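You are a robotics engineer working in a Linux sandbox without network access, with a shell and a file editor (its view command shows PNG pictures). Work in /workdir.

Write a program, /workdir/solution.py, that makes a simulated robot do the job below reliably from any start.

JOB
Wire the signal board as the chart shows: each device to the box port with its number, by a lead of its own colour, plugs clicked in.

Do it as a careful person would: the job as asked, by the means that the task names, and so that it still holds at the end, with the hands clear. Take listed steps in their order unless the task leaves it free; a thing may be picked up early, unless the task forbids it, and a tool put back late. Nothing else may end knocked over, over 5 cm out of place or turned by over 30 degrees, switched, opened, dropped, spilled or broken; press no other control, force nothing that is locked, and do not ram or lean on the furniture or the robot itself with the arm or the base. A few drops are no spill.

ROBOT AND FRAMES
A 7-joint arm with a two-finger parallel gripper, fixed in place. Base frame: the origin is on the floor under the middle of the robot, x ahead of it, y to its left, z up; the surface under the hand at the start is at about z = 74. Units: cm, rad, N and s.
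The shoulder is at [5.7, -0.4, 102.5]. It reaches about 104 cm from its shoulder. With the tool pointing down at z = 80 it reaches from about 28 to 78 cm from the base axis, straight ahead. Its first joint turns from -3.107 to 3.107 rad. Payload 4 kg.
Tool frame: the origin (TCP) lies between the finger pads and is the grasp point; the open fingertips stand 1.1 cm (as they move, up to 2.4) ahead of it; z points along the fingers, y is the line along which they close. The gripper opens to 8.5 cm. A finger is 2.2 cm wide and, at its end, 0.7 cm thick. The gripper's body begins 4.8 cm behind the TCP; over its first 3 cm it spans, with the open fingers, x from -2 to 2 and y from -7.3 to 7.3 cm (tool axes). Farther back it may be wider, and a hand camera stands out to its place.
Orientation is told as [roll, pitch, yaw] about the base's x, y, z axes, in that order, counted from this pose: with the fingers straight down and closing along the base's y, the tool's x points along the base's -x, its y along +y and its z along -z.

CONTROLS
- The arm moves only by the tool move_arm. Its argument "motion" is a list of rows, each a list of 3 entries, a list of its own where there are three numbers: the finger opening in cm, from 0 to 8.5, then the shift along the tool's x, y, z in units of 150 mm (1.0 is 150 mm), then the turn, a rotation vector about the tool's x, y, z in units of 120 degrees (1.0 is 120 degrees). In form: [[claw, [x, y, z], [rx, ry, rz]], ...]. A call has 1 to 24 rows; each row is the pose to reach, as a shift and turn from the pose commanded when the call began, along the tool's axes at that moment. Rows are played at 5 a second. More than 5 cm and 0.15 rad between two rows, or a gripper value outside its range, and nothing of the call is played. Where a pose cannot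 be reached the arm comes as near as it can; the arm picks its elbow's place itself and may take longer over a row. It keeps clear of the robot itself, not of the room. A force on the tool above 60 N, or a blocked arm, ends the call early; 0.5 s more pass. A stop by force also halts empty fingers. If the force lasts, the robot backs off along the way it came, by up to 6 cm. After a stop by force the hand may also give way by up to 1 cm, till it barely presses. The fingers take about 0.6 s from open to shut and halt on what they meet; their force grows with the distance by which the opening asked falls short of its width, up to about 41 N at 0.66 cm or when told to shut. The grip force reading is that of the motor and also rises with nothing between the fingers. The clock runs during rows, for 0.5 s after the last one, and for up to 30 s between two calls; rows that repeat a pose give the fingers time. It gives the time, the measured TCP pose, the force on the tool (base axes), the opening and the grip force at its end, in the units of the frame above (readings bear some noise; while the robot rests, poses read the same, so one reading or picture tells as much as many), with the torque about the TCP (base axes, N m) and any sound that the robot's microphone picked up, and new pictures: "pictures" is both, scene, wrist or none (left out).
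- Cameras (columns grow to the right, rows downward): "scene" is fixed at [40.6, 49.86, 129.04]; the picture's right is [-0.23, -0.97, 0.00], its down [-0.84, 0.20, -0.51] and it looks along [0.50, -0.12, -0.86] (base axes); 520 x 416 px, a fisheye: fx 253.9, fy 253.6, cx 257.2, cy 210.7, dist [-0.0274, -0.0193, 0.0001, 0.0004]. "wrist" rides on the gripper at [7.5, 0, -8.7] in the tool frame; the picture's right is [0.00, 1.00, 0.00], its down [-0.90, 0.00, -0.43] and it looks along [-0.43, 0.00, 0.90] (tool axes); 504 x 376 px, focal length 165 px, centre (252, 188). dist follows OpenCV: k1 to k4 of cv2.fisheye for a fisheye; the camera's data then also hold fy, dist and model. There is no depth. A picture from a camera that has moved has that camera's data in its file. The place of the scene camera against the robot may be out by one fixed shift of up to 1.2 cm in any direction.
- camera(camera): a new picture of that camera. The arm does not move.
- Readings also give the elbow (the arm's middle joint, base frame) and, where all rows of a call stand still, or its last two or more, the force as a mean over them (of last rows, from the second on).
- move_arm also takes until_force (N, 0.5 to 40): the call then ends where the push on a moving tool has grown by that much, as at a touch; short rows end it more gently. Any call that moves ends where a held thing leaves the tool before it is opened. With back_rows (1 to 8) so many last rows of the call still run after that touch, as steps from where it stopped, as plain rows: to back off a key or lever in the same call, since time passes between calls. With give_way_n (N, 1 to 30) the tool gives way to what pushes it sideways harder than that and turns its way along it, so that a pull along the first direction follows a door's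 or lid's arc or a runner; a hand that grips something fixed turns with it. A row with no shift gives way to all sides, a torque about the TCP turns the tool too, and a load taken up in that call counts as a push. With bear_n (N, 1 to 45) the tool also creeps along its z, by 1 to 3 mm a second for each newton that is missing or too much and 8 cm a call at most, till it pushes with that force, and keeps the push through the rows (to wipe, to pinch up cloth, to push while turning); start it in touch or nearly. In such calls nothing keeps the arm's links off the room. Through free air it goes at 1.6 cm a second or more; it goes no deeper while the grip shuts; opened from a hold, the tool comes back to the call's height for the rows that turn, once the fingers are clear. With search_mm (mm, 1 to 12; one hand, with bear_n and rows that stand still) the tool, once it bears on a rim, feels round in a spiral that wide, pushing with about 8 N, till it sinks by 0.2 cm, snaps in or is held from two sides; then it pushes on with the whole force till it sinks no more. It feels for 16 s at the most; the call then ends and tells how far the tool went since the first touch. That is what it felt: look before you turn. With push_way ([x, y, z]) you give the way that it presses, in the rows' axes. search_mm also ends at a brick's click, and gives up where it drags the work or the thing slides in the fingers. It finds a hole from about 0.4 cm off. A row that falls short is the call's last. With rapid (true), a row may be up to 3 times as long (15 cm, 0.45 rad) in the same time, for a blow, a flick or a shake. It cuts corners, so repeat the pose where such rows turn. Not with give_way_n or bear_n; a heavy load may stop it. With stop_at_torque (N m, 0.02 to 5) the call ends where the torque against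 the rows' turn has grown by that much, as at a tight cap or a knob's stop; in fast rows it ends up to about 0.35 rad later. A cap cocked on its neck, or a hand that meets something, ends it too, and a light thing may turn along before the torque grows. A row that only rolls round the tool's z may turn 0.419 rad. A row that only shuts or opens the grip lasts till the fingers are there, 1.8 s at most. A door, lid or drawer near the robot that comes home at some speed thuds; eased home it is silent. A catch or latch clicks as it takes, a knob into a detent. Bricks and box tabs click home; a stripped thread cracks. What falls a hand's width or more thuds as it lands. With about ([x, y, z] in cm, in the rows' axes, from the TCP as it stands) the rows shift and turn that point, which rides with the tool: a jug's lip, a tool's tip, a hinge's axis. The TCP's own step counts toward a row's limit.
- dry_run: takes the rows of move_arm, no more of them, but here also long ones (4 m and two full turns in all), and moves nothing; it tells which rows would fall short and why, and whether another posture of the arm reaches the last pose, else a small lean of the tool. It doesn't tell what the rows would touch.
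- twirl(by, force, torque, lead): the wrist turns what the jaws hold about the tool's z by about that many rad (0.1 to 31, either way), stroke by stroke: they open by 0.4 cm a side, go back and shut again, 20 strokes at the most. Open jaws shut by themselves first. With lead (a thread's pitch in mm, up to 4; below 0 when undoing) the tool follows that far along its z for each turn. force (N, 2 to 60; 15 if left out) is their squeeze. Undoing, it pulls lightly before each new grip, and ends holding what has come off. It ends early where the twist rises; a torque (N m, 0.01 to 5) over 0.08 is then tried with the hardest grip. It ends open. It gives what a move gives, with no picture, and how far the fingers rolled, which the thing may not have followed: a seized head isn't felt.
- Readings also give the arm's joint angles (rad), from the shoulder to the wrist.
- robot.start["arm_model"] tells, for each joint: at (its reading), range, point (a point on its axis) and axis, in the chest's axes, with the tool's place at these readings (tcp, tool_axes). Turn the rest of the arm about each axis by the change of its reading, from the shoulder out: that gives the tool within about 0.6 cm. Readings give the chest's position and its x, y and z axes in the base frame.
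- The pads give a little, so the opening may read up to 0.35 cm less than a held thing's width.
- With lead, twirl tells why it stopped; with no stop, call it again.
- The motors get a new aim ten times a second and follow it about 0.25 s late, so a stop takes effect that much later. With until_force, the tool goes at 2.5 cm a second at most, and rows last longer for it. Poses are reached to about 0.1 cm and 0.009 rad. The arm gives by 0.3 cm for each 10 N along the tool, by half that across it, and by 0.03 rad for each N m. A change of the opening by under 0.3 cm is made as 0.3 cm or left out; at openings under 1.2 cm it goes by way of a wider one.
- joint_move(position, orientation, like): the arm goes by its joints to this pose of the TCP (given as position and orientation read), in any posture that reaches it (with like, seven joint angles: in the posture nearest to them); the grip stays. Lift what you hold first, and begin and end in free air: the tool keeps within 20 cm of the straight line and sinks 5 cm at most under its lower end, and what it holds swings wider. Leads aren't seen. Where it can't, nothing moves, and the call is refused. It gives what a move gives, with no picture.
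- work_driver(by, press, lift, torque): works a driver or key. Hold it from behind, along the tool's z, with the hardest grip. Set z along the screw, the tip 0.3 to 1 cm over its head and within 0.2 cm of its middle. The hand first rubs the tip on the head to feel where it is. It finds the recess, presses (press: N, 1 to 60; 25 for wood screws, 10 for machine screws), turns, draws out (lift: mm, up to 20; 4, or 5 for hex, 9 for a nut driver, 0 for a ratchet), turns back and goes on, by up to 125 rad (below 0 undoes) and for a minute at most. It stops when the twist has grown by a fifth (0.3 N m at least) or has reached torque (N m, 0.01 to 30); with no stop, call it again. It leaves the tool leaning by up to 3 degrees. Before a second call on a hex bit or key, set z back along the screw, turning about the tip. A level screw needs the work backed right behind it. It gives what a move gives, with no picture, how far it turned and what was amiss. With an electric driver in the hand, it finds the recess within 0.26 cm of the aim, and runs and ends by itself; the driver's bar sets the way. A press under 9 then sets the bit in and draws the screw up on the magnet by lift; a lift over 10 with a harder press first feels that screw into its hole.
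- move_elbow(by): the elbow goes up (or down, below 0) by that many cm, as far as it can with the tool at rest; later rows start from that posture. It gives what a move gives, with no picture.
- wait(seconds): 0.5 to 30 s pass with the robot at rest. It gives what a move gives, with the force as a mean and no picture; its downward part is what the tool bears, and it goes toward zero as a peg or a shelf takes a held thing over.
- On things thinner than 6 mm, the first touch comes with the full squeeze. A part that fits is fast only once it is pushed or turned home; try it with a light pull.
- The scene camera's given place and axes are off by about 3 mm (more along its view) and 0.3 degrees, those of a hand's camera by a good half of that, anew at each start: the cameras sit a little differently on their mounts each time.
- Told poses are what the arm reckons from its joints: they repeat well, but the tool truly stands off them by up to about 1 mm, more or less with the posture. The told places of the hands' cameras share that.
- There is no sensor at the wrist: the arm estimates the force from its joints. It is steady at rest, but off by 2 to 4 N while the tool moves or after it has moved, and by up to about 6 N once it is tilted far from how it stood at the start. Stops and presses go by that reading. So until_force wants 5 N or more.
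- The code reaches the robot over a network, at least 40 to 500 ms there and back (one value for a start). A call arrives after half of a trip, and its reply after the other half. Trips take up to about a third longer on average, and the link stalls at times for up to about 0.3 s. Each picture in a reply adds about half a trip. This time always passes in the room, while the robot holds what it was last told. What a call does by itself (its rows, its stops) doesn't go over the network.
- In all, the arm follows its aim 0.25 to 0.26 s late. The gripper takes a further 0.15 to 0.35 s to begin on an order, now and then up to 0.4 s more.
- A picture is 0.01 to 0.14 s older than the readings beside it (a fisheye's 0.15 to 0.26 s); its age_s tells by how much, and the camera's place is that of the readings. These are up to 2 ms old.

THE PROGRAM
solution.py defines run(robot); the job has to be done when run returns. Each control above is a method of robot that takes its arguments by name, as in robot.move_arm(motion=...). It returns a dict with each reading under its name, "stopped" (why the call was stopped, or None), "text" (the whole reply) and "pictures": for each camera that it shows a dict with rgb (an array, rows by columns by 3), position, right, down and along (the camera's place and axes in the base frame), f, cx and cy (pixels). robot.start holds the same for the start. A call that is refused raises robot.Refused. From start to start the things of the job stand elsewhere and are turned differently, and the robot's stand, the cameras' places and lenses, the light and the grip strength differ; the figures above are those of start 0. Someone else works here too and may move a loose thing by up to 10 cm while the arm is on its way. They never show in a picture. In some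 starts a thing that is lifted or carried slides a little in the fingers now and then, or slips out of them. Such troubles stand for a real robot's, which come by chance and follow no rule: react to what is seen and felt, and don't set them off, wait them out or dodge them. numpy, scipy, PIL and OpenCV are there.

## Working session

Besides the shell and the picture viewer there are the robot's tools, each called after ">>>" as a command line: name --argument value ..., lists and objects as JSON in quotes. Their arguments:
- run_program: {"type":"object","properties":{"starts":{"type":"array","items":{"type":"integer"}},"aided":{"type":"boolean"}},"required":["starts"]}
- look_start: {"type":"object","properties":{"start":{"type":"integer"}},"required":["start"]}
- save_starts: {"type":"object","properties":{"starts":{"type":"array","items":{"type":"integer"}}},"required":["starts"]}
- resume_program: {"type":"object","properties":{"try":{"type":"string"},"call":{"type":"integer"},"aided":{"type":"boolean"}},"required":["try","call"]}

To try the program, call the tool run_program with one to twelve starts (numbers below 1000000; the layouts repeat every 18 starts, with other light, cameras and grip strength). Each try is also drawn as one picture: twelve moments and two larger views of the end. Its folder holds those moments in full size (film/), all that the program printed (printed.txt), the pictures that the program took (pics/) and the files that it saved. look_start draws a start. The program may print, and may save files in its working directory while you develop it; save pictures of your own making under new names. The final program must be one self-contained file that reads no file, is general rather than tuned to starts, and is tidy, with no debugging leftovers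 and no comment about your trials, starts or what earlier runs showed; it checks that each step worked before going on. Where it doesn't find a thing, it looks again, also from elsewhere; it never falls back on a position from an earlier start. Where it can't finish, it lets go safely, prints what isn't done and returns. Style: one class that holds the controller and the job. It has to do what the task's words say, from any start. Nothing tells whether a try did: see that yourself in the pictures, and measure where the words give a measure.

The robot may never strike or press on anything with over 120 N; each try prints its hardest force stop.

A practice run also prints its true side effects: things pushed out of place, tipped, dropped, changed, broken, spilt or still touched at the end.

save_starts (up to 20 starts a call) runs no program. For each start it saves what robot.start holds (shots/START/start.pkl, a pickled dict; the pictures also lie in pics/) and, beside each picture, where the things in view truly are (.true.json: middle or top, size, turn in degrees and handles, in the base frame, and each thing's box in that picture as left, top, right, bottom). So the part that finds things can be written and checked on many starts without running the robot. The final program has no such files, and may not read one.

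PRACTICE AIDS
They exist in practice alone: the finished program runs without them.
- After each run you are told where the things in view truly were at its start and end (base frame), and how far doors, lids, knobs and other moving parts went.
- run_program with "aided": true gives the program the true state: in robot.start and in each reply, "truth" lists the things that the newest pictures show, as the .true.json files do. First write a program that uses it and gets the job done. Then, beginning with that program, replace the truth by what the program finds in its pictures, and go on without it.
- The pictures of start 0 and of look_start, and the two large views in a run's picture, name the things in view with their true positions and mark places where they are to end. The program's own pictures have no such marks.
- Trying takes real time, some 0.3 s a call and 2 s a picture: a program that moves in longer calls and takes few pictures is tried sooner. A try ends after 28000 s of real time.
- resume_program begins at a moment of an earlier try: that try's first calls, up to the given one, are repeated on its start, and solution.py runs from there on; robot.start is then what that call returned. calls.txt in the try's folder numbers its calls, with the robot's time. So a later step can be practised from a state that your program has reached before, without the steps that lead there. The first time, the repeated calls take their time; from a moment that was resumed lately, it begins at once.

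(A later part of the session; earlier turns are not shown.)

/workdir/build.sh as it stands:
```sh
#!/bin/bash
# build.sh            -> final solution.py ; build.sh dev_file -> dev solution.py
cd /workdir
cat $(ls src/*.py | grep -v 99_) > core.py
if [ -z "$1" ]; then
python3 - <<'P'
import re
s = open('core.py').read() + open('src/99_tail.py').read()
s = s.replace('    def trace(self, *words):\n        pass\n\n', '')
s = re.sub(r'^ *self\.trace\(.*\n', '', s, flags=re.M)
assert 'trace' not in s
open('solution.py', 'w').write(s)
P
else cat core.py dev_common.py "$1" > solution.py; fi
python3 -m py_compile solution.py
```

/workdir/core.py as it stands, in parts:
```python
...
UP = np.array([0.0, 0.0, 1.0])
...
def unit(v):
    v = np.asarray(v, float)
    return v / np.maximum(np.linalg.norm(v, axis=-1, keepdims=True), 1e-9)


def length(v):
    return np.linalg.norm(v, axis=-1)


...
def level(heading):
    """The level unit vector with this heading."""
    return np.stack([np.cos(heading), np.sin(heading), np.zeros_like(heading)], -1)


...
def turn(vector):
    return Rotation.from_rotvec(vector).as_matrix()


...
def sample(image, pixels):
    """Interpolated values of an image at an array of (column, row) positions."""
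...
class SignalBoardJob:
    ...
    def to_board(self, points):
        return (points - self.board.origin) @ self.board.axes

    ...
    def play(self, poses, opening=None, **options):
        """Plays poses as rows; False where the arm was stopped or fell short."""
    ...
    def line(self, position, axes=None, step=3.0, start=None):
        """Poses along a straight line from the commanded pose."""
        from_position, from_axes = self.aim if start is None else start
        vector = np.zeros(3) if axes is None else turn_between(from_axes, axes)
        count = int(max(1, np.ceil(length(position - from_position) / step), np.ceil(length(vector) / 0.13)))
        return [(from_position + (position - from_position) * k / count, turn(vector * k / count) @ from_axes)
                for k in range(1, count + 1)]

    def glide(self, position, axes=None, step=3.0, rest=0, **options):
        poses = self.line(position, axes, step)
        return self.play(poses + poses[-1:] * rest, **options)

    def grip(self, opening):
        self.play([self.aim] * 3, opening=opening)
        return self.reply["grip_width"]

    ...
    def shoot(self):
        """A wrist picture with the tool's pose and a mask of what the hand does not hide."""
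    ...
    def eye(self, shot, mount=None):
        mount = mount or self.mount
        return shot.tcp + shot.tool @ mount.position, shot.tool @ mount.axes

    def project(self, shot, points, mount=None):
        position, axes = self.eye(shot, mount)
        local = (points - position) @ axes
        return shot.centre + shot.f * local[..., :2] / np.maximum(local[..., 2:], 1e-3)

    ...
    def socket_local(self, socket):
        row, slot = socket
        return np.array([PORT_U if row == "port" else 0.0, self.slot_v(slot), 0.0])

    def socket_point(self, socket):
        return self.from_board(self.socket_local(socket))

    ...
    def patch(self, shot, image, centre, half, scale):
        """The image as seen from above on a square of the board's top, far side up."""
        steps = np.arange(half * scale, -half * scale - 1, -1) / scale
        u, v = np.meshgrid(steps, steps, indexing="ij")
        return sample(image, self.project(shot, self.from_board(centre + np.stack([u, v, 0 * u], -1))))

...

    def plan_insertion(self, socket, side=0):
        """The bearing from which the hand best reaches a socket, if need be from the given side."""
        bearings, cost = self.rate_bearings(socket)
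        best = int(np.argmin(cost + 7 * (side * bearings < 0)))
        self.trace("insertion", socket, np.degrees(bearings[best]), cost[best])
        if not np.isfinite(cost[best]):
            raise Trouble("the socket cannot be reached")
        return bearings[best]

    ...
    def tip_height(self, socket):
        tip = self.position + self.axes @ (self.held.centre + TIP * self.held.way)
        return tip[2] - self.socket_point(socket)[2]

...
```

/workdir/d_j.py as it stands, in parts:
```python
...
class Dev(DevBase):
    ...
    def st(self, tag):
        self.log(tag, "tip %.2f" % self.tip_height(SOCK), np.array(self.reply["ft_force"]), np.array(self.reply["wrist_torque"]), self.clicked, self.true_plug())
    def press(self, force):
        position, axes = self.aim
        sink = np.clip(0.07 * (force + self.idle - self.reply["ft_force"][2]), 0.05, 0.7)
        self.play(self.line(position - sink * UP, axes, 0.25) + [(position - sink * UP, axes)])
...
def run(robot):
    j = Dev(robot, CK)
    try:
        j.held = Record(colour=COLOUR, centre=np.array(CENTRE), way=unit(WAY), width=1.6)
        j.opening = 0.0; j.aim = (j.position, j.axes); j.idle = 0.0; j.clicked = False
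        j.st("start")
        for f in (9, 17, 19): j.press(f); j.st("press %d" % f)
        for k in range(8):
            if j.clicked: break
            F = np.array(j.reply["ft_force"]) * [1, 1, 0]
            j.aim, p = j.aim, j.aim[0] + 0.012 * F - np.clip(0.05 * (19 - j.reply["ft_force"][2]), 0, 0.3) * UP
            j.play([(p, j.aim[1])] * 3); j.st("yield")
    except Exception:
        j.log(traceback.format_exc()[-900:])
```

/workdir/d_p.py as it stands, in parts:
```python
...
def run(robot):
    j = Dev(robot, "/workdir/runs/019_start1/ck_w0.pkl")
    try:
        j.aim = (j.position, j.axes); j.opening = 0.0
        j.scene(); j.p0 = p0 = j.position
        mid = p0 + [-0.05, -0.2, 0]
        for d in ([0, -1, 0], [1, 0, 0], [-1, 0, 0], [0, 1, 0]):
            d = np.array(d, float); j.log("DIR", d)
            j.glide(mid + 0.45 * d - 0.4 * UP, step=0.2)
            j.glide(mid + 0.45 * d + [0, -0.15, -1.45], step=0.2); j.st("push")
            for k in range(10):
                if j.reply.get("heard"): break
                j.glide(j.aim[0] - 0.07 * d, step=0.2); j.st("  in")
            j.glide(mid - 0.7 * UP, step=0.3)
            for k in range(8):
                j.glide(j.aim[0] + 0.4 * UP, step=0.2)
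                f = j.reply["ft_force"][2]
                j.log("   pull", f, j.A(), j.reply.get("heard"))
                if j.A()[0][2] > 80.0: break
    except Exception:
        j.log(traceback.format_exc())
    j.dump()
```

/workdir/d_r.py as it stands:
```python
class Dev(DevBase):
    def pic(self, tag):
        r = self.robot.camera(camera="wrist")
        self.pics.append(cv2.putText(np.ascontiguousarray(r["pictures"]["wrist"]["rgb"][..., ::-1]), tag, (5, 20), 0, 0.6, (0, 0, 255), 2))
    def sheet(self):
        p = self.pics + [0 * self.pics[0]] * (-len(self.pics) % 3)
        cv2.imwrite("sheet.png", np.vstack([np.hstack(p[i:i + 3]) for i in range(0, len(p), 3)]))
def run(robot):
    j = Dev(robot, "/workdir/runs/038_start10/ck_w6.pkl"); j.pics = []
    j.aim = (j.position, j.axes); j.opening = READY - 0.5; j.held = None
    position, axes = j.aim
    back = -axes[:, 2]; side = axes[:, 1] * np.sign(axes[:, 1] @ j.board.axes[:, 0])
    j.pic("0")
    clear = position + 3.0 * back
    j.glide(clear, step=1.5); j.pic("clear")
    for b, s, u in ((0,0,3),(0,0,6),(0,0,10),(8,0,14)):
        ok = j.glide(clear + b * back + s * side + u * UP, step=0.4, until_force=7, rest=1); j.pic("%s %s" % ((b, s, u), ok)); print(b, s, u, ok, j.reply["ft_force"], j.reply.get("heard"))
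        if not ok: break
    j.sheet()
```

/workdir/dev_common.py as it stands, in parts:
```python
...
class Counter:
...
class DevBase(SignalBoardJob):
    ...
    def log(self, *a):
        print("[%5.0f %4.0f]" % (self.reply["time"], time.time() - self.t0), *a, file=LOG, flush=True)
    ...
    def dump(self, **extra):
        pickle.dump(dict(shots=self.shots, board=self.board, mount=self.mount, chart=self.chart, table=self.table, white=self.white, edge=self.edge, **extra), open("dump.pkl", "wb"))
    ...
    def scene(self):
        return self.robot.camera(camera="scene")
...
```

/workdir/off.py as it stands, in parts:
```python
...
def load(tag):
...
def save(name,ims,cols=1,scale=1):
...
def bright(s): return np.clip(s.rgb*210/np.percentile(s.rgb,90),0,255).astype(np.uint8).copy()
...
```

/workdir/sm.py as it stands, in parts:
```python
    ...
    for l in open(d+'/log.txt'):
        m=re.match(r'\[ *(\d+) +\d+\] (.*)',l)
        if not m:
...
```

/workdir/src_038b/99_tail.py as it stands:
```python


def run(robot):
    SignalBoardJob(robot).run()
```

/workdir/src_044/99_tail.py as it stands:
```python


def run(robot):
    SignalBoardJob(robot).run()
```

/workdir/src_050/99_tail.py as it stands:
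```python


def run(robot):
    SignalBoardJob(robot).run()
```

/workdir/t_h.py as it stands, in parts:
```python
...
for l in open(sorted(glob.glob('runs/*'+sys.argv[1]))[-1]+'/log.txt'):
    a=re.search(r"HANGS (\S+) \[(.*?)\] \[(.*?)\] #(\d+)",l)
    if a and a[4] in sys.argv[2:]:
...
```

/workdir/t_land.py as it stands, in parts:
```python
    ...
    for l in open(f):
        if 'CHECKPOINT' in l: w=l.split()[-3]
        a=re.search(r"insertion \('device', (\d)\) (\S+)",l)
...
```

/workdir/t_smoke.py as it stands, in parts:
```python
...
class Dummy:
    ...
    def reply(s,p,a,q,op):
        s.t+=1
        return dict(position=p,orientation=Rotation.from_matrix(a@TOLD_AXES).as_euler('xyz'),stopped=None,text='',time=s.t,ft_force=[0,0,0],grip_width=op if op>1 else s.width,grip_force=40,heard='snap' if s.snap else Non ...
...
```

```bash
cd /workdir; python3 - <<'P'
s=open('d_j.py').read()
s=s.replace('np.clip(0.05 * (19 - j.reply["ft_force"][2]), 0, 0.3)','np.clip(0.06 * (21 + 3 * k - j.reply["ft_force"][2]), 0, 0.4)').replace("range(8)","range(10)")
open('d_j.py','w').write(s)
P
./build.sh d_j.py; grep -h "PUSH True" runs/060_*/log.txt runs/050_*/log.txt | python3 -c "
import sys,re,collections
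c=collections.Counter()
for l in sys.stdin:
    p=re.findall(r'(-?\d\.\d\d)/(-?\d+)',l); c[len(p)]+=1
    if len(p)>4: print(l.strip()[:170])
print(sorted(c.items()))"
```

```text
[ 1190 1244] PUSH True -0.45/8 -0.56/18 -0.59/20 -0.61/20 -0.60/20 -0.63/19 -0.63/20 -1.22/14 [-0.09  0.02] [ 0.13 -0.16] #81
[ 2508 2604] PUSH True -0.51/6 -0.67/13 -0.75/19 -0.83/19 -0.84/19 -1.08/16 [ 0.02 -0.01] [ 0.01 -0.02] #145
[ 1454 1405] PUSH True -0.55/9 -0.67/16 -0.69/18 -0.73/18 -0.74/18 -1.42/10 [-0.02  0.01] [0.03 0.01] #79
[ 2349 2338] PUSH True -0.54/7 -0.67/16 -0.69/18 -0.73/18 -0.74/18 -1.26/13 [-0.17 -0.04] [-0.06  0.01] #113
[ 1238 1577] PUSH True -0.48/7 -0.63/16 -0.66/18 -0.70/17 -0.71/19 -1.07/15 [0.01 0.11] [-0.    0.17] #38
[ 1497 1563] PUSH True -0.56/8 -0.73/17 -0.75/19 -0.81/19 -0.85/18 -1.11/18 [0.08 0.04] [0.03 0.03] #99
[  566  614] PUSH True -0.46/8 -0.56/16 -0.64/18 -0.68/19 -0.68/19 -1.15/12 [0.02 0.01] [0.02 0.18] #35
[  402  391] PUSH True -0.48/5 -0.67/13 -0.72/19 -0.92/15 -0.93/18 -1.15/20 [ 0.08 -0.07] [ 0.06 -0.1 ] #29
[  818  872] PUSH True -0.54/8 -0.64/17 -0.64/17 -0.72/19 -0.73/18 -1.26/13 [-0.06  0.13] [0.   0.09] #50
[  568  634] PUSH True -0.52/10 -0.67/18 -0.67/18 -0.71/18 -0.71/18 -0.97/16 [ 0.15 -0.05] [ 0.05 -0.02] #35
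[ 3539 2412] PUSH True -0.47/8 -0.59/15 -0.67/19 -0.71/18 -0.71/19 -0.71/22 -0.71/22 -1.09/18 [0.04 0.13] [0.04 0.19] #888
[ 1281 1292] PUSH True -0.52/7 -0.58/16 -0.62/19 -0.70/18 -0.70/19 -0.92/19 -0.92/20 -1.09/20 [-0.03 -0.  ] [ 0.   -0.07] #85
[  490  406] PUSH True -0.48/9 -0.60/18 -0.61/18 -0.72/18 -0.72/18 -0.92/17 -0.93/21 -1.45/14 [-0.02  0.02] [ 0.11 -0.05] #28
[ 1282 1053] PUSH True -0.51/6 -0.68/15 -0.74/20 -0.79/20 -1.15/10 [ 0.07 -0.03] [ 0.01 -0.06] #70
[  806  666] PUSH True -0.55/9 -0.66/17 -0.67/19 -0.74/17 -0.75/20 -1.17/14 [-0.    0.01] [ 0.05 -0.02] #50
[  978  844] PUSH True -0.46/5 -0.58/13 -0.62/18 -0.71/19 -0.72/20 -0.75/20 -0.75/20 -1.10/18 [0.03 0.03] [0.02 0.09] #62
[ 2073 1854] PUSH True -0.38/8 -0.66/15 -0.73/18 -0.74/17 -0.74/19 -0.78/19 -0.83/20 -1.31/15 [ 0.02 -0.  ] [ 0.13 -0.03] #122
[  565  505] PUSH True -0.28/8 -0.61/13 -0.74/18 -0.82/19 -0.82/19 -0.86/21 -0.87/21 -1.21/16 [-0.06  0.05] [-0.07  0.03] #36
[  729  726] PUSH True -0.48/11 -0.60/16 -0.65/18 -0.75/18 -0.75/20 -0.79/19 -1.04/14 [-0.01  0.  ] [-0.09  0.03] #57
[ 1036  831] PUSH True -0.37/7 -0.59/15 -0.67/19 -0.71/19 -0.71/20 -1.08/14 [-0.04  0.1 ] [-0.06  0.21] #63
[ 1204  979] PUSH True -0.47/8 -0.64/16 -0.67/21 -0.72/19 -0.72/21 -1.11/15 [-0.03  0.19] [-0.03  0.25] #71
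[  237  200] PUSH True -0.49/7 -0.67/18 -0.67/18 -0.89/16 -1.09/17 [ 0.1  -0.18] [ 0.11 -0.19] #18
[ 3109 2873] PUSH True -0.41/8 -0.71/14 -0.80/18 -0.90/17 -0.90/19 -1.28/12 [ 0.1  -0.05] [ 0.08 -0.04] #279
[  676  541] PUSH True -0.51/6 -0.64/13 -0.71/16 -0.87/15 -1.12/18 [-0.   -0.02] [-0.01  0.1 ] #63
[ 1069  889] PUSH True -0.51/7 -0.65/14 -0.70/18 -0.86/17 -0.91/18 -1.12/17 [ 0.08 -0.07] [ 0.02 -0.04] #95
[ 1689 1414] PUSH True -0.51/8 -0.64/15 -0.70/18 -0.91/16 -1.09/16 [ 0.08 -0.09] [ 0.01 -0.08] #132
[ 1938 1585] PUSH True -0.34/7 -0.58/13 -0.68/17 -0.73/18 -0.73/18 -1.08/15 [0.07 0.04] [0.08 0.13] #153
[(2, 106), (3, 258), (4, 41), (5, 4), (6, 15), (7, 1), (8, 7)]
```

>>> resume_program --try "060_start44" --call 143 --aided true

```text
start 44: the program ran to its end; ended at 370 s after 27 calls; force stops 0; side effects: sb blue3 lead b is still touched; picture: runs/063_start44/film.png
truly, at the start (base frame, cm): yellow lead middle [71.2, 29.1, 74.3]; yellow plug middle [72.3, 21.5, 74.8], turned 18.0 degrees; yellow plug middle [75.5, 20.4, 74.8], turned 150.0 degrees; blue lead middle [46.9, 37.1, 74.3]; blue plug middle [48.4, 27.1, 74.8], turned 64.0 degrees; blue plug middle [51.6, 28.2, 74.8], turned 170.0 degrees; yellow lead middle [74.2, 41.0, 74.3]; yellow plug middle [72.2, 31.1, 74.8], turned 15.0 degrees; yellow plug middle [75.6, 31.0, 74.8], turned 153.0 degrees; blue lead middle [60.8, 42.6, 74.3]; blue plug middle [57.5, 33.1, 74.8], turned 37.0 degrees; blue plug middle [60.8, 32.5, 74.8], turned 142.0 degrees; red lead middle [43.3, -2.8, 74.3]; red plug middle [43.7, 7.3, 74.8], turned -151.0 degrees; red plug middle [47.0, 6.6, 74.8], turned -50.0 degrees; blue lead middle [67.9, -33.2, 74.3]
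truly, at the end (base frame, cm): yellow lead middle [71.2, 29.1, 74.3]; yellow plug middle [72.3, 21.5, 74.8], turned 18.0 degrees; yellow plug middle [75.5, 20.4, 74.8], turned 150.0 degrees; blue lead middle [63.8, 15.9, 81.8]; blue plug middle [56.2, 14.6, 79.6], turned 88.0 degrees; blue plug middle [65.3, 18.8, 79.6], turned -34.0 degrees; yellow lead middle [74.2, 41.0, 74.3]; yellow plug middle [72.2, 31.1, 74.8], turned 15.0 degrees; yellow plug middle [75.6, 31.0, 74.8], turned 153.0 degrees; blue lead middle [61.5, 12.6, 82.2]; blue plug middle [56.2, 6.2, 79.6], turned 141.0 degrees; blue plug middle [65.2, 14.5, 79.9], turned -48.0 degrees; red lead middle [43.3, -2.9, 74.3]; red plug middle [43.6, 7.3, 74.8], turned -178.0 degrees; red plug middle [47.0, 6.5, 74.8], turned -36.0 degrees; blue lead middle [67.9, -33.2, 74.3]
```

```bash
cd /workdir; cat runs/063_start44/log.txt
```

```text
[  342    1] start tip -0.26 [0.9 1.8 2. ] [0.   0.02 0.3 ] False [-0.    0.04  2.38] yaw-48 tilt0
[  344    5] press 9 tip -0.46 [-1.4  3.2  5.4] [0.12 0.05 0.15] False [-0.    0.04  2.18] yaw-48 tilt0
[  346    8] press 17 tip -0.62 [-5.4  2.7 13.3] [0.23 0.05 0.05] False [-0.    0.04  1.98] yaw-48 tilt1
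[  349   12] press 19 tip -0.69 [-6.8  2.2 18.5] [0.3  0.11 0.09] False [-0.    0.04  1.98] yaw-48 tilt1
[  351   17] yield tip -0.70 [-5.9  3.2 19.5] [0.41 0.07 0.03] False [-0.    0.04  1.98] yaw-48 tilt1
[  353   21] yield tip -0.71 [-6.3  1.9 22.4] [0.45 0.07 0.05] False [-0.    0.04  1.88] yaw-48 tilt1
[  355   24] yield tip -0.75 [-2.7  0.9 26.1] [0.52 0.14 0.36] False [-0.   -0.06  1.88] yaw-48 tilt1
[  357   28] yield tip -0.76 [-3.5  0.6 29.9] [0.55 0.17 0.4 ] False [-0.   -0.06  1.88] yaw-48 tilt2
[  359   31] yield tip -0.77 [-4.8  0.  32.6] [0.64 0.17 0.38] False [-0.   -0.06  1.88] yaw-48 tilt2
[  361   33] yield tip -0.78 [-4.9  0.2 35.7] [0.63 0.09 0.24] False [-0.   -0.06  1.88] yaw-48 tilt2
[  363   35] yield tip -0.78 [-5.2  0.  37. ] [0.69 0.1  0.23] False [-0.   -0.06  1.88] yaw-48 tilt2
[  365   37] yield tip -0.80 [-4.8 -2.3 40.9] [0.8  0.05 0.15] False [-0.   -0.06  1.88] yaw-48 tilt3
[  367   39] yield tip -0.82 [-5.7 -2.1 44.7] [0.89 0.09 0.22] False [-0.1  -0.06  1.88] yaw-48 tilt3
[  369   42] yield tip -0.82 [-4.9 -0.4 46.7] [0.77 0.01 0.12] False [-0.1  -0.06  1.88] yaw-48 tilt3
```

```bash
cd /workdir; ls runs/063_start44 runs/063_start44/film runs/063_start44/pics | head -50
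```

```text
runs/063_start44:
calls.txt
film
film.png
log.txt
pics
printed.txt
solution.py

runs/063_start44/film:
00_340s.png
01_343s.png
02_347s.png
03_349s.png
04_351s.png
05_355s.png
06_357s.png
07_361s.png
08_363s.png
09_366s.png
10_370s.png
11_370s.png

runs/063_start44/pics:
180_scene.json
180_scene.png
182_scene.json
182_scene.png
184_scene.json
184_scene.png
186_scene.json
186_scene.png
188_scene.json
188_scene.png
190_scene.json
190_scene.png
192_scene.json
192_scene.png
194_scene.json
194_scene.png
196_scene.json
196_scene.png
198_scene.json
198_scene.png
200_scene.json
200_scene.png
202_scene.json
202_scene.png
204_scene.json
204_scene.png
```

View /workdir/runs/063_start44/film.png

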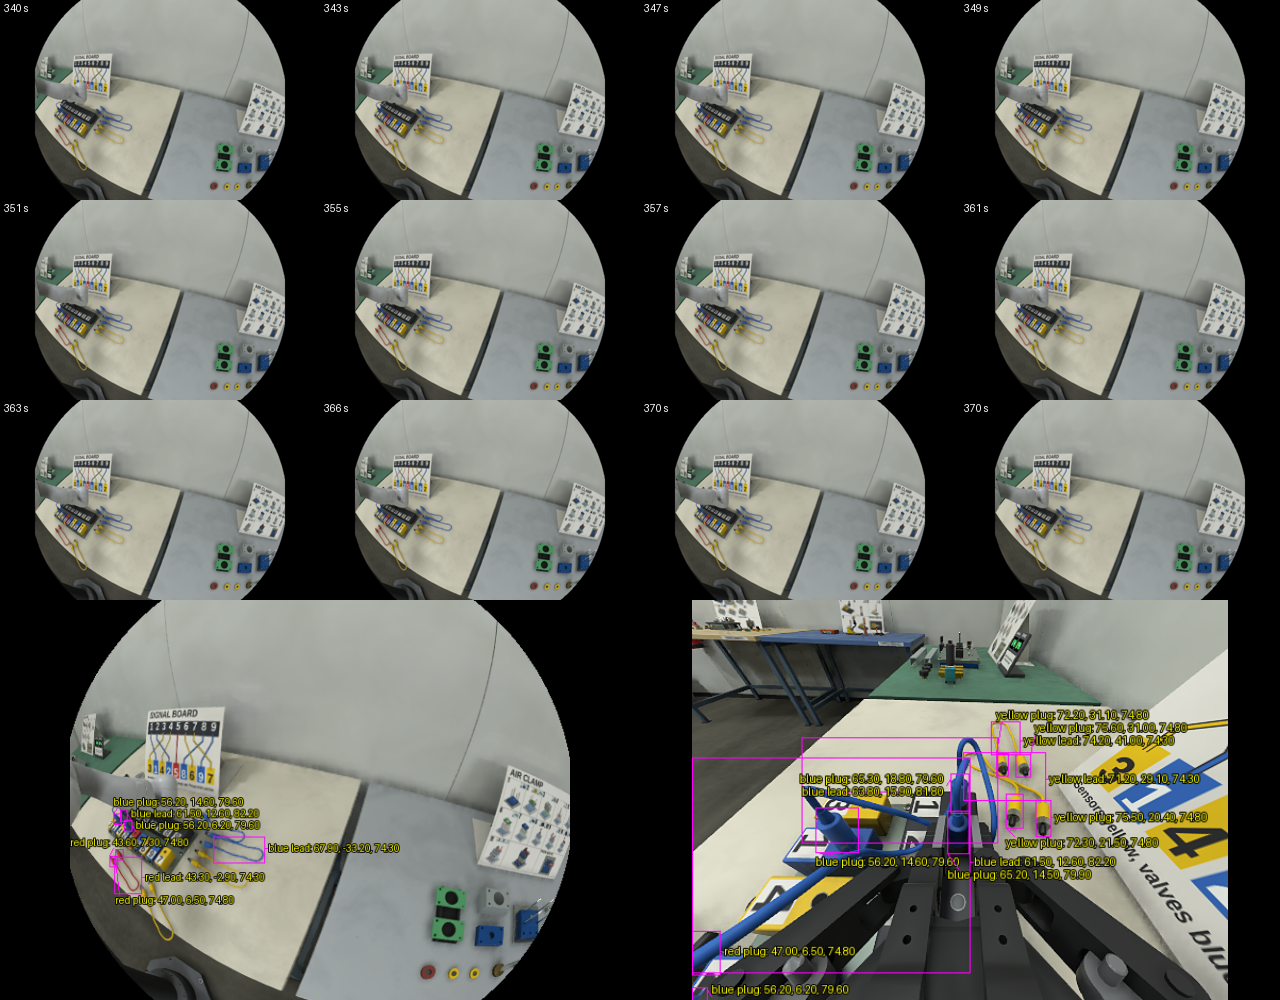

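```bash
cd /workdir; python3 - <<'P'
s=open('d_j.py').read()
a=s.index('        j.st("start")'); b=s.index('    except Exception')
s=s[:a]+'''        j.st("start"); j.shoot()
        for f in (9, 17, 19): j.press(f); j.st("press %d" % f)
        j.shoot()
        j.glide(j.aim[0] + 4 * UP, step=1); j.shoot()
        j.glide(j.aim[0] + 4 * UP, step=1); j.shoot()
        for t in j.robot.last["truth"]:
            if "blue lead" in t["name"]: j.log(j.to_board(np.array(t["corners"])).tolist())
        j.dump()
'''+s[b:]
open('d_j2.py','w').write(s)
P
./build.sh d_j2.py
```

```text
(no output)
```

>>> resume_program --try "060_start44" --call 143 --aided true

```text
start 44: the program ran to its end; ended at 355 s after 13 calls; force stops 0; side effects: sb blue3 lead b is still touched; picture: runs/064_start44/film.png
truly, at the start (base frame, cm): yellow lead middle [71.2, 29.1, 74.3]; yellow plug middle [72.3, 21.5, 74.8], turned 18.0 degrees; yellow plug middle [75.5, 20.4, 74.8], turned 150.0 degrees; blue lead middle [46.9, 37.1, 74.3]; blue plug middle [48.4, 27.1, 74.8], turned 64.0 degrees; blue plug middle [51.6, 28.2, 74.8], turned 170.0 degrees; yellow lead middle [74.2, 41.0, 74.3]; yellow plug middle [72.2, 31.1, 74.8], turned 15.0 degrees; yellow plug middle [75.6, 31.0, 74.8], turned 153.0 degrees; blue lead middle [60.8, 42.6, 74.3]; blue plug middle [57.5, 33.1, 74.8], turned 37.0 degrees; blue plug middle [60.8, 32.5, 74.8], turned 142.0 degrees; red lead middle [43.3, -2.8, 74.3]; red plug middle [43.7, 7.3, 74.8], turned -151.0 degrees; red plug middle [47.0, 6.6, 74.8], turned -50.0 degrees; blue lead middle [67.9, -33.2, 74.3]
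truly, at the end (base frame, cm): yellow lead middle [71.2, 29.1, 74.3]; yellow plug middle [72.3, 21.5, 74.8], turned 18.0 degrees; yellow plug middle [75.5, 20.4, 74.8], turned 150.0 degrees; blue lead middle [63.9, 15.1, 82.6]; blue plug middle [56.2, 14.6, 79.6], turned 88.0 degrees; blue plug middle [65.3, 18.8, 79.6], turned -34.0 degrees; yellow lead middle [74.2, 41.0, 74.3]; yellow plug middle [72.2, 31.1, 74.8], turned 15.0 degrees; yellow plug middle [75.6, 31.0, 74.8], turned 153.0 degrees; blue lead middle [62.5, 12.9, 85.6]; blue plug middle [56.2, 6.2, 79.6], turned 141.0 degrees; blue plug middle [65.2, 14.5, 86.7], turned -48.0 degrees; red lead middle [43.3, -2.9, 74.3]; red plug middle [43.6, 7.3, 74.8], turned -178.0 degrees; red plug middle [47.0, 6.5, 74.8], turned -36.0 degrees; blue lead middle [67.9, -33.2, 74.3]
```

```bash
cd /workdir; tail -4 runs/064_start44/log.txt | cut -c1-300; python3 - <<'P'
from off import *
j,shots,D=load('064_start44')
save('s',[bright(s)[110:290,150:350] for s in shots],2,2.6)
P
```

```text
[  349   12] press 19 tip -0.68 [-7.6  0.3 17.9] [ 0.46  0.08 -0.01] False [-0.    0.04  1.98] yaw-48 tilt1
[  354   20] [[11.396233179748892, 10.139691300806016, 2.975156332949439], [10.59973597710572, 17.54006914292878, 5.775156332949436], [-0.002582195959321102, 12.645087084014298, 4.075156332949433], [-0.002582195959321102, 12.645087084014298, 4.075156332949433]]
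[  354   20] [[-0.006558242579631038, 4.245088025023084, 4.575156332949433], [9.398079425443747, 14.040637541675821, 8.075156332949433], [9.198647454508775, 15.240732075022667, 12.075156332949433], [-0.006558242579631038, 4.245088025023084, 4.075156332949433]]
[  354   20] [[10.97161960262359, -41.860113538348145, -3.8248436670505583], [13.671903303486506, -41.26139162054816, -3.8248436670505583], [12.778340813122705, -27.660967139091166, -3.3248436670505583], [9.378246526230534, -27.859357764482734, -3.3248436670505583]]
```

View /workdir/v/s.png

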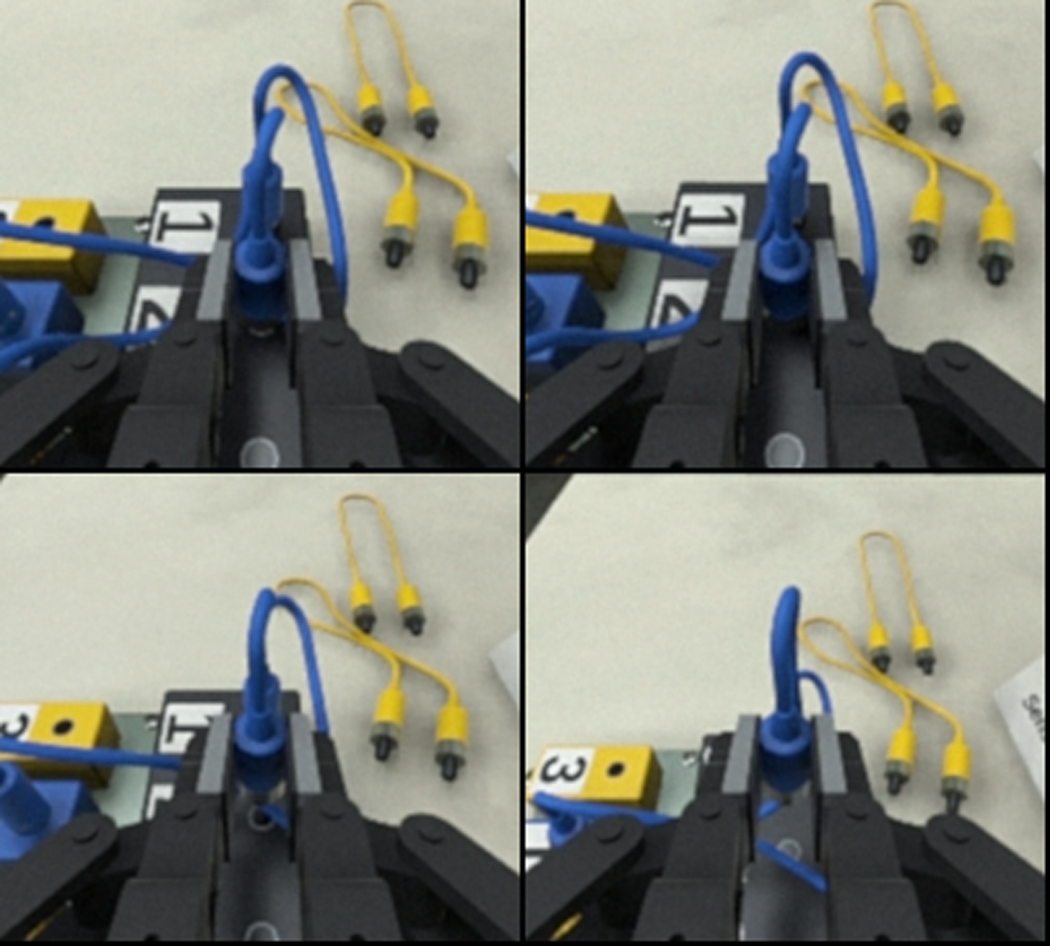

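```bash
cd /workdir; cat > t_sock.py <<'P'
from off import *
# t_sock.py tag:row:slot:lo:hi ...
ims=[]
for a in sys.argv[1:]:
    tag,row,slot,lo,hi=a.split(':'); j,shots,D=load(tag); P=j.socket_point((row,int(slot))); c=[]
    for k in range(int(lo),min(int(hi)+1,len(shots))):
        s=shots[k]; px=j.project(s,P); e=j.eye(s)[0]-P
        if 25<px[0]<480 and 20<px[1]<350 and sample(s.free,px[None])[0]>0.5: c.append((length(e)/max(e[2]/length(e),0.1),k))
    for _,k in sorted(sorted(c)[:3],key=lambda x:x[1]):
        s=shots[k]; im=j.patch(s,bright(s),j.socket_local((row,int(slot))),9,16).copy()
        cv2.circle(im,(144,144),17,(255,0,255),1); cv2.putText(im,'%s %s%s #%d'%(tag[-2:],row[0],slot,k),(4,16),0,0.55,(255,0,255),2); ims.append(im)
save('s',ims,4,1)
P
python3 t_sock.py 060_start44:port:1:15:23 060_start58:port:1:15:22 060_start41:port:7:118:129 060_start42:port:7:86:95 060_start61:device:1:130:165 060_start45:port:7:66:73
```

```text
(no output)
```

View /workdir/v/s.png

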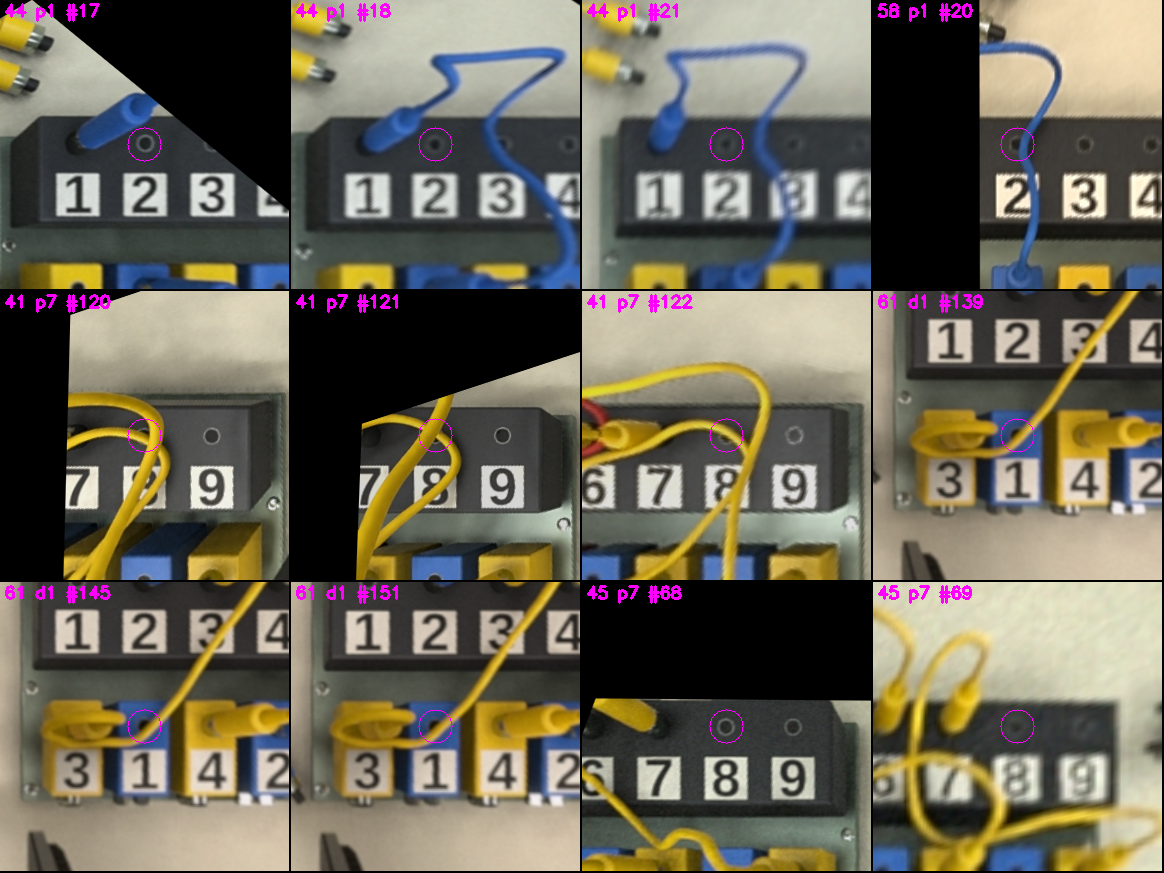

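```bash
cd /workdir; cat > d_j.py <<'P'
CASES = {44: ("060_start44/ck_w1", ("port", 1), [-0.03, 0, 2.02], [-0.91, 0, 0.4]),
}
CASE = 44
CK, SOCK, CENTRE, WAY = CASES[CASE]
class Dev(DevBase):
    def true_plug(self):
        r = self.scene(); c = self.position + self.axes @ self.held.centre
        P = [t for t in r["truth"] if "plug" in t["name"] and length(np.array(t["centre"]) - c) < 2]
        return " ".join("%s yaw%.0f tilt%s" % (np.array(t["centre"]) - self.socket_point(SOCK), t["yaw"], t.get("tilt")) for t in P)
    def st(self, tag, true=True):
        self.log(tag, "tip %.2f" % self.tip_height(SOCK), np.array(self.reply["ft_force"]), np.array(self.reply["wrist_torque"]), self.clicked, self.true_plug() if true else "")
    def press(self, force):
        position, axes = self.aim
        sink = np.clip(0.06 * (force + self.idle - self.reply["ft_force"][2]), -0.3, 0.7)
        self.play(self.line(position - sink * UP, axes, 0.25) + [(position - sink * UP, axes)])
    def about(self, pose, pivot, T):
        return (pivot + T @ (pose[0] - pivot), T @ pose[1])
def run(robot):
    j = Dev(robot, "/workdir/runs/%s.pkl" % CK)
    try:
        j.held = Record(colour="blue", centre=np.array(CENTRE), way=unit(WAY), width=1.6)
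        j.opening = 0.0; j.aim = (j.position, j.axes); j.idle = 0.0; j.clicked = False
        for f in (9, 17, 19): j.press(f); j.st("press %d" % f, False)
        for d in (0, 180, 90, 270, 45, 225, 135, 315):
            if j.clicked: break
            pose = j.aim; pivot = pose[0] + pose[1] @ (j.held.centre + 2.7 * j.held.way)
            T = turn(0.13 * np.cross(UP, level(np.radians(d))))
            j.play([j.about(pose, pivot, T)] * 2); j.st("tilt %d" % d)
            j.play([j.about(pose, pivot, T @ turn(0.26 * s * UP)) for s in [0.5, 1, 0.5, 0, -0.5, -1, -0.5, 0] * 2 + [0]]); j.st("  twisted")
            j.play([pose] * 2); j.press(19); j.st("  upright")
    except Exception:
        j.log(traceback.format_exc()[-900:])
P
./build.sh d_j.py
```

```text
(no output)
```

>>> resume_program --try "060_start44" --call 143 --aided true

```text
start 44: the program ran to its end; ended at 388 s after 31 calls; force stops 0; side effects: sb blue3 lead b is still touched; sb blue1 lead is still touched; picture: runs/065_start44/film.png
truly, at the start (base frame, cm): yellow lead middle [71.2, 29.1, 74.3]; yellow plug middle [72.3, 21.5, 74.8], turned 18.0 degrees; yellow plug middle [75.5, 20.4, 74.8], turned 150.0 degrees; blue lead middle [46.9, 37.1, 74.3]; blue plug middle [48.4, 27.1, 74.8], turned 64.0 degrees; blue plug middle [51.6, 28.2, 74.8], turned 170.0 degrees; yellow lead middle [74.2, 41.0, 74.3]; yellow plug middle [72.2, 31.1, 74.8], turned 15.0 degrees; yellow plug middle [75.6, 31.0, 74.8], turned 153.0 degrees; blue lead middle [60.8, 42.6, 74.3]; blue plug middle [57.5, 33.1, 74.8], turned 37.0 degrees; blue plug middle [60.8, 32.5, 74.8], turned 142.0 degrees; red lead middle [43.3, -2.8, 74.3]; red plug middle [43.7, 7.3, 74.8], turned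 -151.0 degrees; red plug middle [47.0, 6.6, 74.8], turned -50.0 degrees; blue lead middle [67.9, -33.2, 74.3]
truly, at the end (base frame, cm): yellow lead middle [71.2, 29.1, 74.3]; yellow plug middle [72.3, 21.5, 74.8], turned 18.0 degrees; yellow plug middle [75.5, 20.4, 74.8], turned 150.0 degrees; blue lead middle [63.8, 16.0, 81.9]; blue plug middle [56.2, 14.6, 79.6], turned 88.0 degrees; blue plug middle [65.3, 18.8, 79.6], turned -34.0 degrees; yellow lead middle [74.2, 41.0, 74.3]; yellow plug middle [72.2, 31.1, 74.8], turned 15.0 degrees; yellow plug middle [75.6, 31.0, 74.8], turned 153.0 degrees; blue lead middle [61.4, 12.9, 82.2]; blue plug middle [56.2, 6.2, 79.6], turned 142.0 degrees; blue plug middle [65.3, 14.6, 79.6], turned -40.0 degrees; red lead middle [43.3, -2.9, 74.3]; red plug middle [43.6, 7.3, 74.8], turned -178.0 degrees; red plug middle [47.0, 6.5, 74.8], turned -36.0 degrees; blue lead middle [67.9, -33.2, 74.3]
```

```bash
cd /workdir; cat runs/065_start44/log.txt
```

```text
[  344    2] press 9 tip -0.34 [-1.9  3.3  5. ] [ 0.22 -0.01  0.1 ] False 
[  345    4] press 17 tip -0.59 [-4.1  2.4 11.4] [0.3  0.09 0.16] False 
[  347    6] press 19 tip -0.68 [-6.   1.7 17.4] [0.44 0.16 0.22] False 
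[  348   10] tilt 0 tip -0.68 [-6.2  1.9 16.9] [ 0.42 -0.04  0.1 ] False [0.3  0.04 1.98] yaw-48 tilt7
[  354   19]   twisted tip -0.65 [-5.2  1.5 19.6] [0.35 0.16 0.15] False [0.3  0.04 1.98] yaw-48 tilt7
[  357   24]   upright tip -0.73 [-5.7  2.  19. ] [0.42 0.23 0.06] False [-0.    0.04  1.98] yaw-48 tilt1
[  359   26] tilt 180 tip -0.77 [-1.2  1.3 16.7] [0.64 0.5  0.14] False [-0.3   0.04  1.88] yaw-48 tilt7
[  364   34]   twisted tip -0.91 [-3.7  0.8 14.4] [ 0.37  0.37 -0.03] False [-0.3  -0.06  1.88] yaw-40 tilt7
[  367   39]   upright tip -0.93 [-6.3  1.  17.7] [0.41 0.08 0.09] False [-0.   -0.06  1.88] yaw-40 tilt2
[  369   42] tilt 90 tip -0.85 [-6.6 -0.4 20.9] [0.44 0.16 0.07] False [-0.    0.24  1.98] yaw-40 tilt5
[  374   51]   twisted tip -0.87 [-6.7 -2.6 17.9] [0.74 0.11 0.11] False [-0.    0.24  1.98] yaw-40 tilt5
[  377   55]   upright tip -0.93 [-6.6 -1.  18.3] [0.49 0.14 0.16] False [-0.   -0.06  1.88] yaw-40 tilt3
[  379   58] tilt 270 tip -0.94 [-6.9  7.1 28. ] [-3.54  0.62 -0.31] False [-0.   -0.16  1.88] yaw-39 tilt6
[  384   67]   twisted tip -1.24 [-1.4  7.4 21.2] [-3.01  0.44  1.77] True [-0.   -0.06  1.58] yaw-39 tilt4
[  388   73]   upright tip -1.31 [-4.3 -2.7 19.2] [0.88 0.2  0.32] True [-0.    0.04  1.58] yaw-40 tilt1
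```

```bash
cd /workdir; cat > mkj.py <<'P'
# mkj.py run time [dev file]: dev build that resumes at the PECKS line of that time
import sys,re,subprocess
d='runs/'+sys.argv[1]; T=int(sys.argv[2]); w=grip=None
for l in open(d+'/log.txt'):
    m=re.match(r'\[ *(\d+) +\d+\] (.*)',l)
    if not m: continue
    t,b=int(m[1]),m[2]
    if b.startswith('CHECKPOINT'): w=b.split()[1]
    if b.startswith('grip'): grip=[[float(x) for x in g.split()] for g in re.findall(r'\[(.*?)\]',b)[:2]]
    if b.startswith('insertion'): bearing=float(b.split(')')[1].split()[0])
    if b.startswith('PECKS') and t==T: sock=b[6:b.index(')')+1]; break
calls=[(abs(float(l.split()[1])-T),int(l.split()[0])) for l in open(d+'/calls.txt') if l[0].isdigit()]
s=open(sys.argv[3] if len(sys.argv)>3 else 'd_j.py').read()
s='CK, SOCK, CENTRE, WAY, BEARING = "%s/ck_%s", %s, %s, %s, %s\n'%(sys.argv[1],w,sock,[grip[0][0],0,grip[0][2]],[grip[1][0],0,grip[1][2]],bearing)+s[s.index('class Dev'):]
open('d_r.py','w').write(s); subprocess.run(['./build.sh','d_r.py']); print(s.split('\n')[0],'call',min(calls))
P
python3 - <<'P'
s=open('d_j.py').read()
a=s.index('        for d in (0, 180'); b=s.index('    except Exception')
s=s[:a]+'''        for d in (225, 225, 225, 225):
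            if j.clicked: break
            pose = j.aim; pivot = pose[0] + pose[1] @ (j.held.centre + 2.7 * j.held.way)
            T = turn(0.14 * np.cross(UP, level(np.radians(d))))
            j.play([j.about(pose, pivot, T)] * 2); j.st("tilt %d" % d, False)
            j.play([j.about(pose, pivot, T @ turn(0.14 * s * UP)) for s in [1, 1, 0, -1, -1, 0] * 3 + [0]]); j.st("  twisted")
            j.play([pose] * 2); j.press(19); j.st("  upright")
'''+s[b:]
open('d_j.py','w').write(s)
P
python3 mkj.py 060_start44 342
```

```text
CK, SOCK, CENTRE, WAY, BEARING = "060_start44/ck_w1", ('port', 1), [-0.03, 0, 2.02], [-0.91, 0, 0.4], -90.0 call (0.10000000000002274, 143)
```

>>> resume_program --try "060_start44" --call 143 --aided true

```text
start 44: the program ran to its end; ended at 387 s after 27 calls; force stops 0; side effects: sb blue3 lead b is still touched; sb blue1 lead is still touched; picture: runs/066_start44/film.png
truly, at the start (base frame, cm): yellow lead middle [71.2, 29.1, 74.3]; yellow plug middle [72.3, 21.5, 74.8], turned 18.0 degrees; yellow plug middle [75.5, 20.4, 74.8], turned 150.0 degrees; blue lead middle [46.9, 37.1, 74.3]; blue plug middle [48.4, 27.1, 74.8], turned 64.0 degrees; blue plug middle [51.6, 28.2, 74.8], turned 170.0 degrees; yellow lead middle [74.2, 41.0, 74.3]; yellow plug middle [72.2, 31.1, 74.8], turned 15.0 degrees; yellow plug middle [75.6, 31.0, 74.8], turned 153.0 degrees; blue lead middle [60.8, 42.6, 74.3]; blue plug middle [57.5, 33.1, 74.8], turned 37.0 degrees; blue plug middle [60.8, 32.5, 74.8], turned 142.0 degrees; red lead middle [43.3, -2.8, 74.3]; red plug middle [43.7, 7.3, 74.8], turned -151.0 degrees; red plug middle [47.0, 6.6, 74.8], turned -50.0 degrees; blue lead middle [67.9, -33.2,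 74.3]
truly, at the end (base frame, cm): yellow lead middle [71.2, 29.1, 74.3]; yellow plug middle [72.3, 21.5, 74.8], turned 18.0 degrees; yellow plug middle [75.5, 20.4, 74.8], turned 150.0 degrees; blue lead middle [63.8, 16.0, 81.8]; blue plug middle [56.2, 14.6, 79.6], turned 88.0 degrees; blue plug middle [65.3, 18.8, 79.6], turned -34.0 degrees; yellow lead middle [74.2, 41.0, 74.3]; yellow plug middle [72.2, 31.1, 74.8], turned 15.0 degrees; yellow plug middle [75.6, 31.0, 74.8], turned 153.0 degrees; blue lead middle [61.6, 12.8, 82.2]; blue plug middle [56.2, 6.2, 79.6], turned 141.0 degrees; blue plug middle [65.3, 14.7, 79.9], turned -56.0 degrees; red lead middle [43.3, -2.9, 74.3]; red plug middle [43.6, 7.3, 74.8], turned -178.0 degrees; red plug middle [47.0, 6.5, 74.8], turned -36.0 degrees; blue lead middle [67.9, -33.2, 74.3]
```

```bash
cd /workdir; cat runs/066_start44/log.txt
```

```text
[  344    2] press 9 tip -0.34 [-1.9  3.3  5. ] [ 0.22 -0.01  0.1 ] False 
[  345    4] press 17 tip -0.59 [-4.2  2.4 11.1] [0.33 0.07 0.14] False 
[  347    6] press 19 tip -0.68 [-5.9  1.7 17.8] [0.4  0.17 0.23] False 
[  348    8] tilt 225 tip -0.71 [-5.2  2.7 16.7] [0.16 0.34 0.1 ] False 
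[  353   18]   twisted tip -0.70 [-5.8  1.3 17.1] [ 0.38  0.18 -0.02] False [-0.2  -0.16  1.98] yaw-49 tilt7
[  356   23]   upright tip -0.74 [-6.6  0.  18.9] [0.83 0.15 0.1 ] False [-0.    0.04  1.98] yaw-49 tilt0
[  358   26] tilt 225 tip -0.79 [-5.   0.3 19.3] [0.47 0.32 0.11] False 
[  363   34]   twisted tip -0.87 [-5.5  1.  18.9] [0.53 0.26 0.04] False [-0.2  -0.06  1.88] yaw-58 tilt7
[  366   39]   upright tip -0.83 [-7.9 -0.5 19.4] [ 0.59  0.06 -0.27] False [-0.    0.14  1.88] yaw-57 tilt2
[  368   41] tilt 225 tip -0.86 [-3.4  1.  18.4] [0.28 0.32 0.21] False 
[  373   50]   twisted tip -0.95 [-5.6  0.6 15. ] [ 0.66  0.28 -0.13] False [-0.2  -0.06  1.88] yaw-57 tilt7
[  376   53]   upright tip -0.92 [-8.  -1.9 19.4] [0.63 0.21 0.  ] False [-0.    0.04  1.88] yaw-57 tilt1
[  378   55] tilt 225 tip -0.95 [-6.  -0.1 18.3] [ 0.46  0.17 -0.01] False 
[  382   63]   twisted tip -1.03 [-6.1 -1.3 19.3] [0.73 0.07 0.18] False [-0.2  -0.06  1.88] yaw-57 tilt6
[  386   68]   upright tip -1.00 [-5.9 -1.4 18.2] [0.54 0.12 0.25] False [-0.    0.14  1.88] yaw-56 tilt1
```

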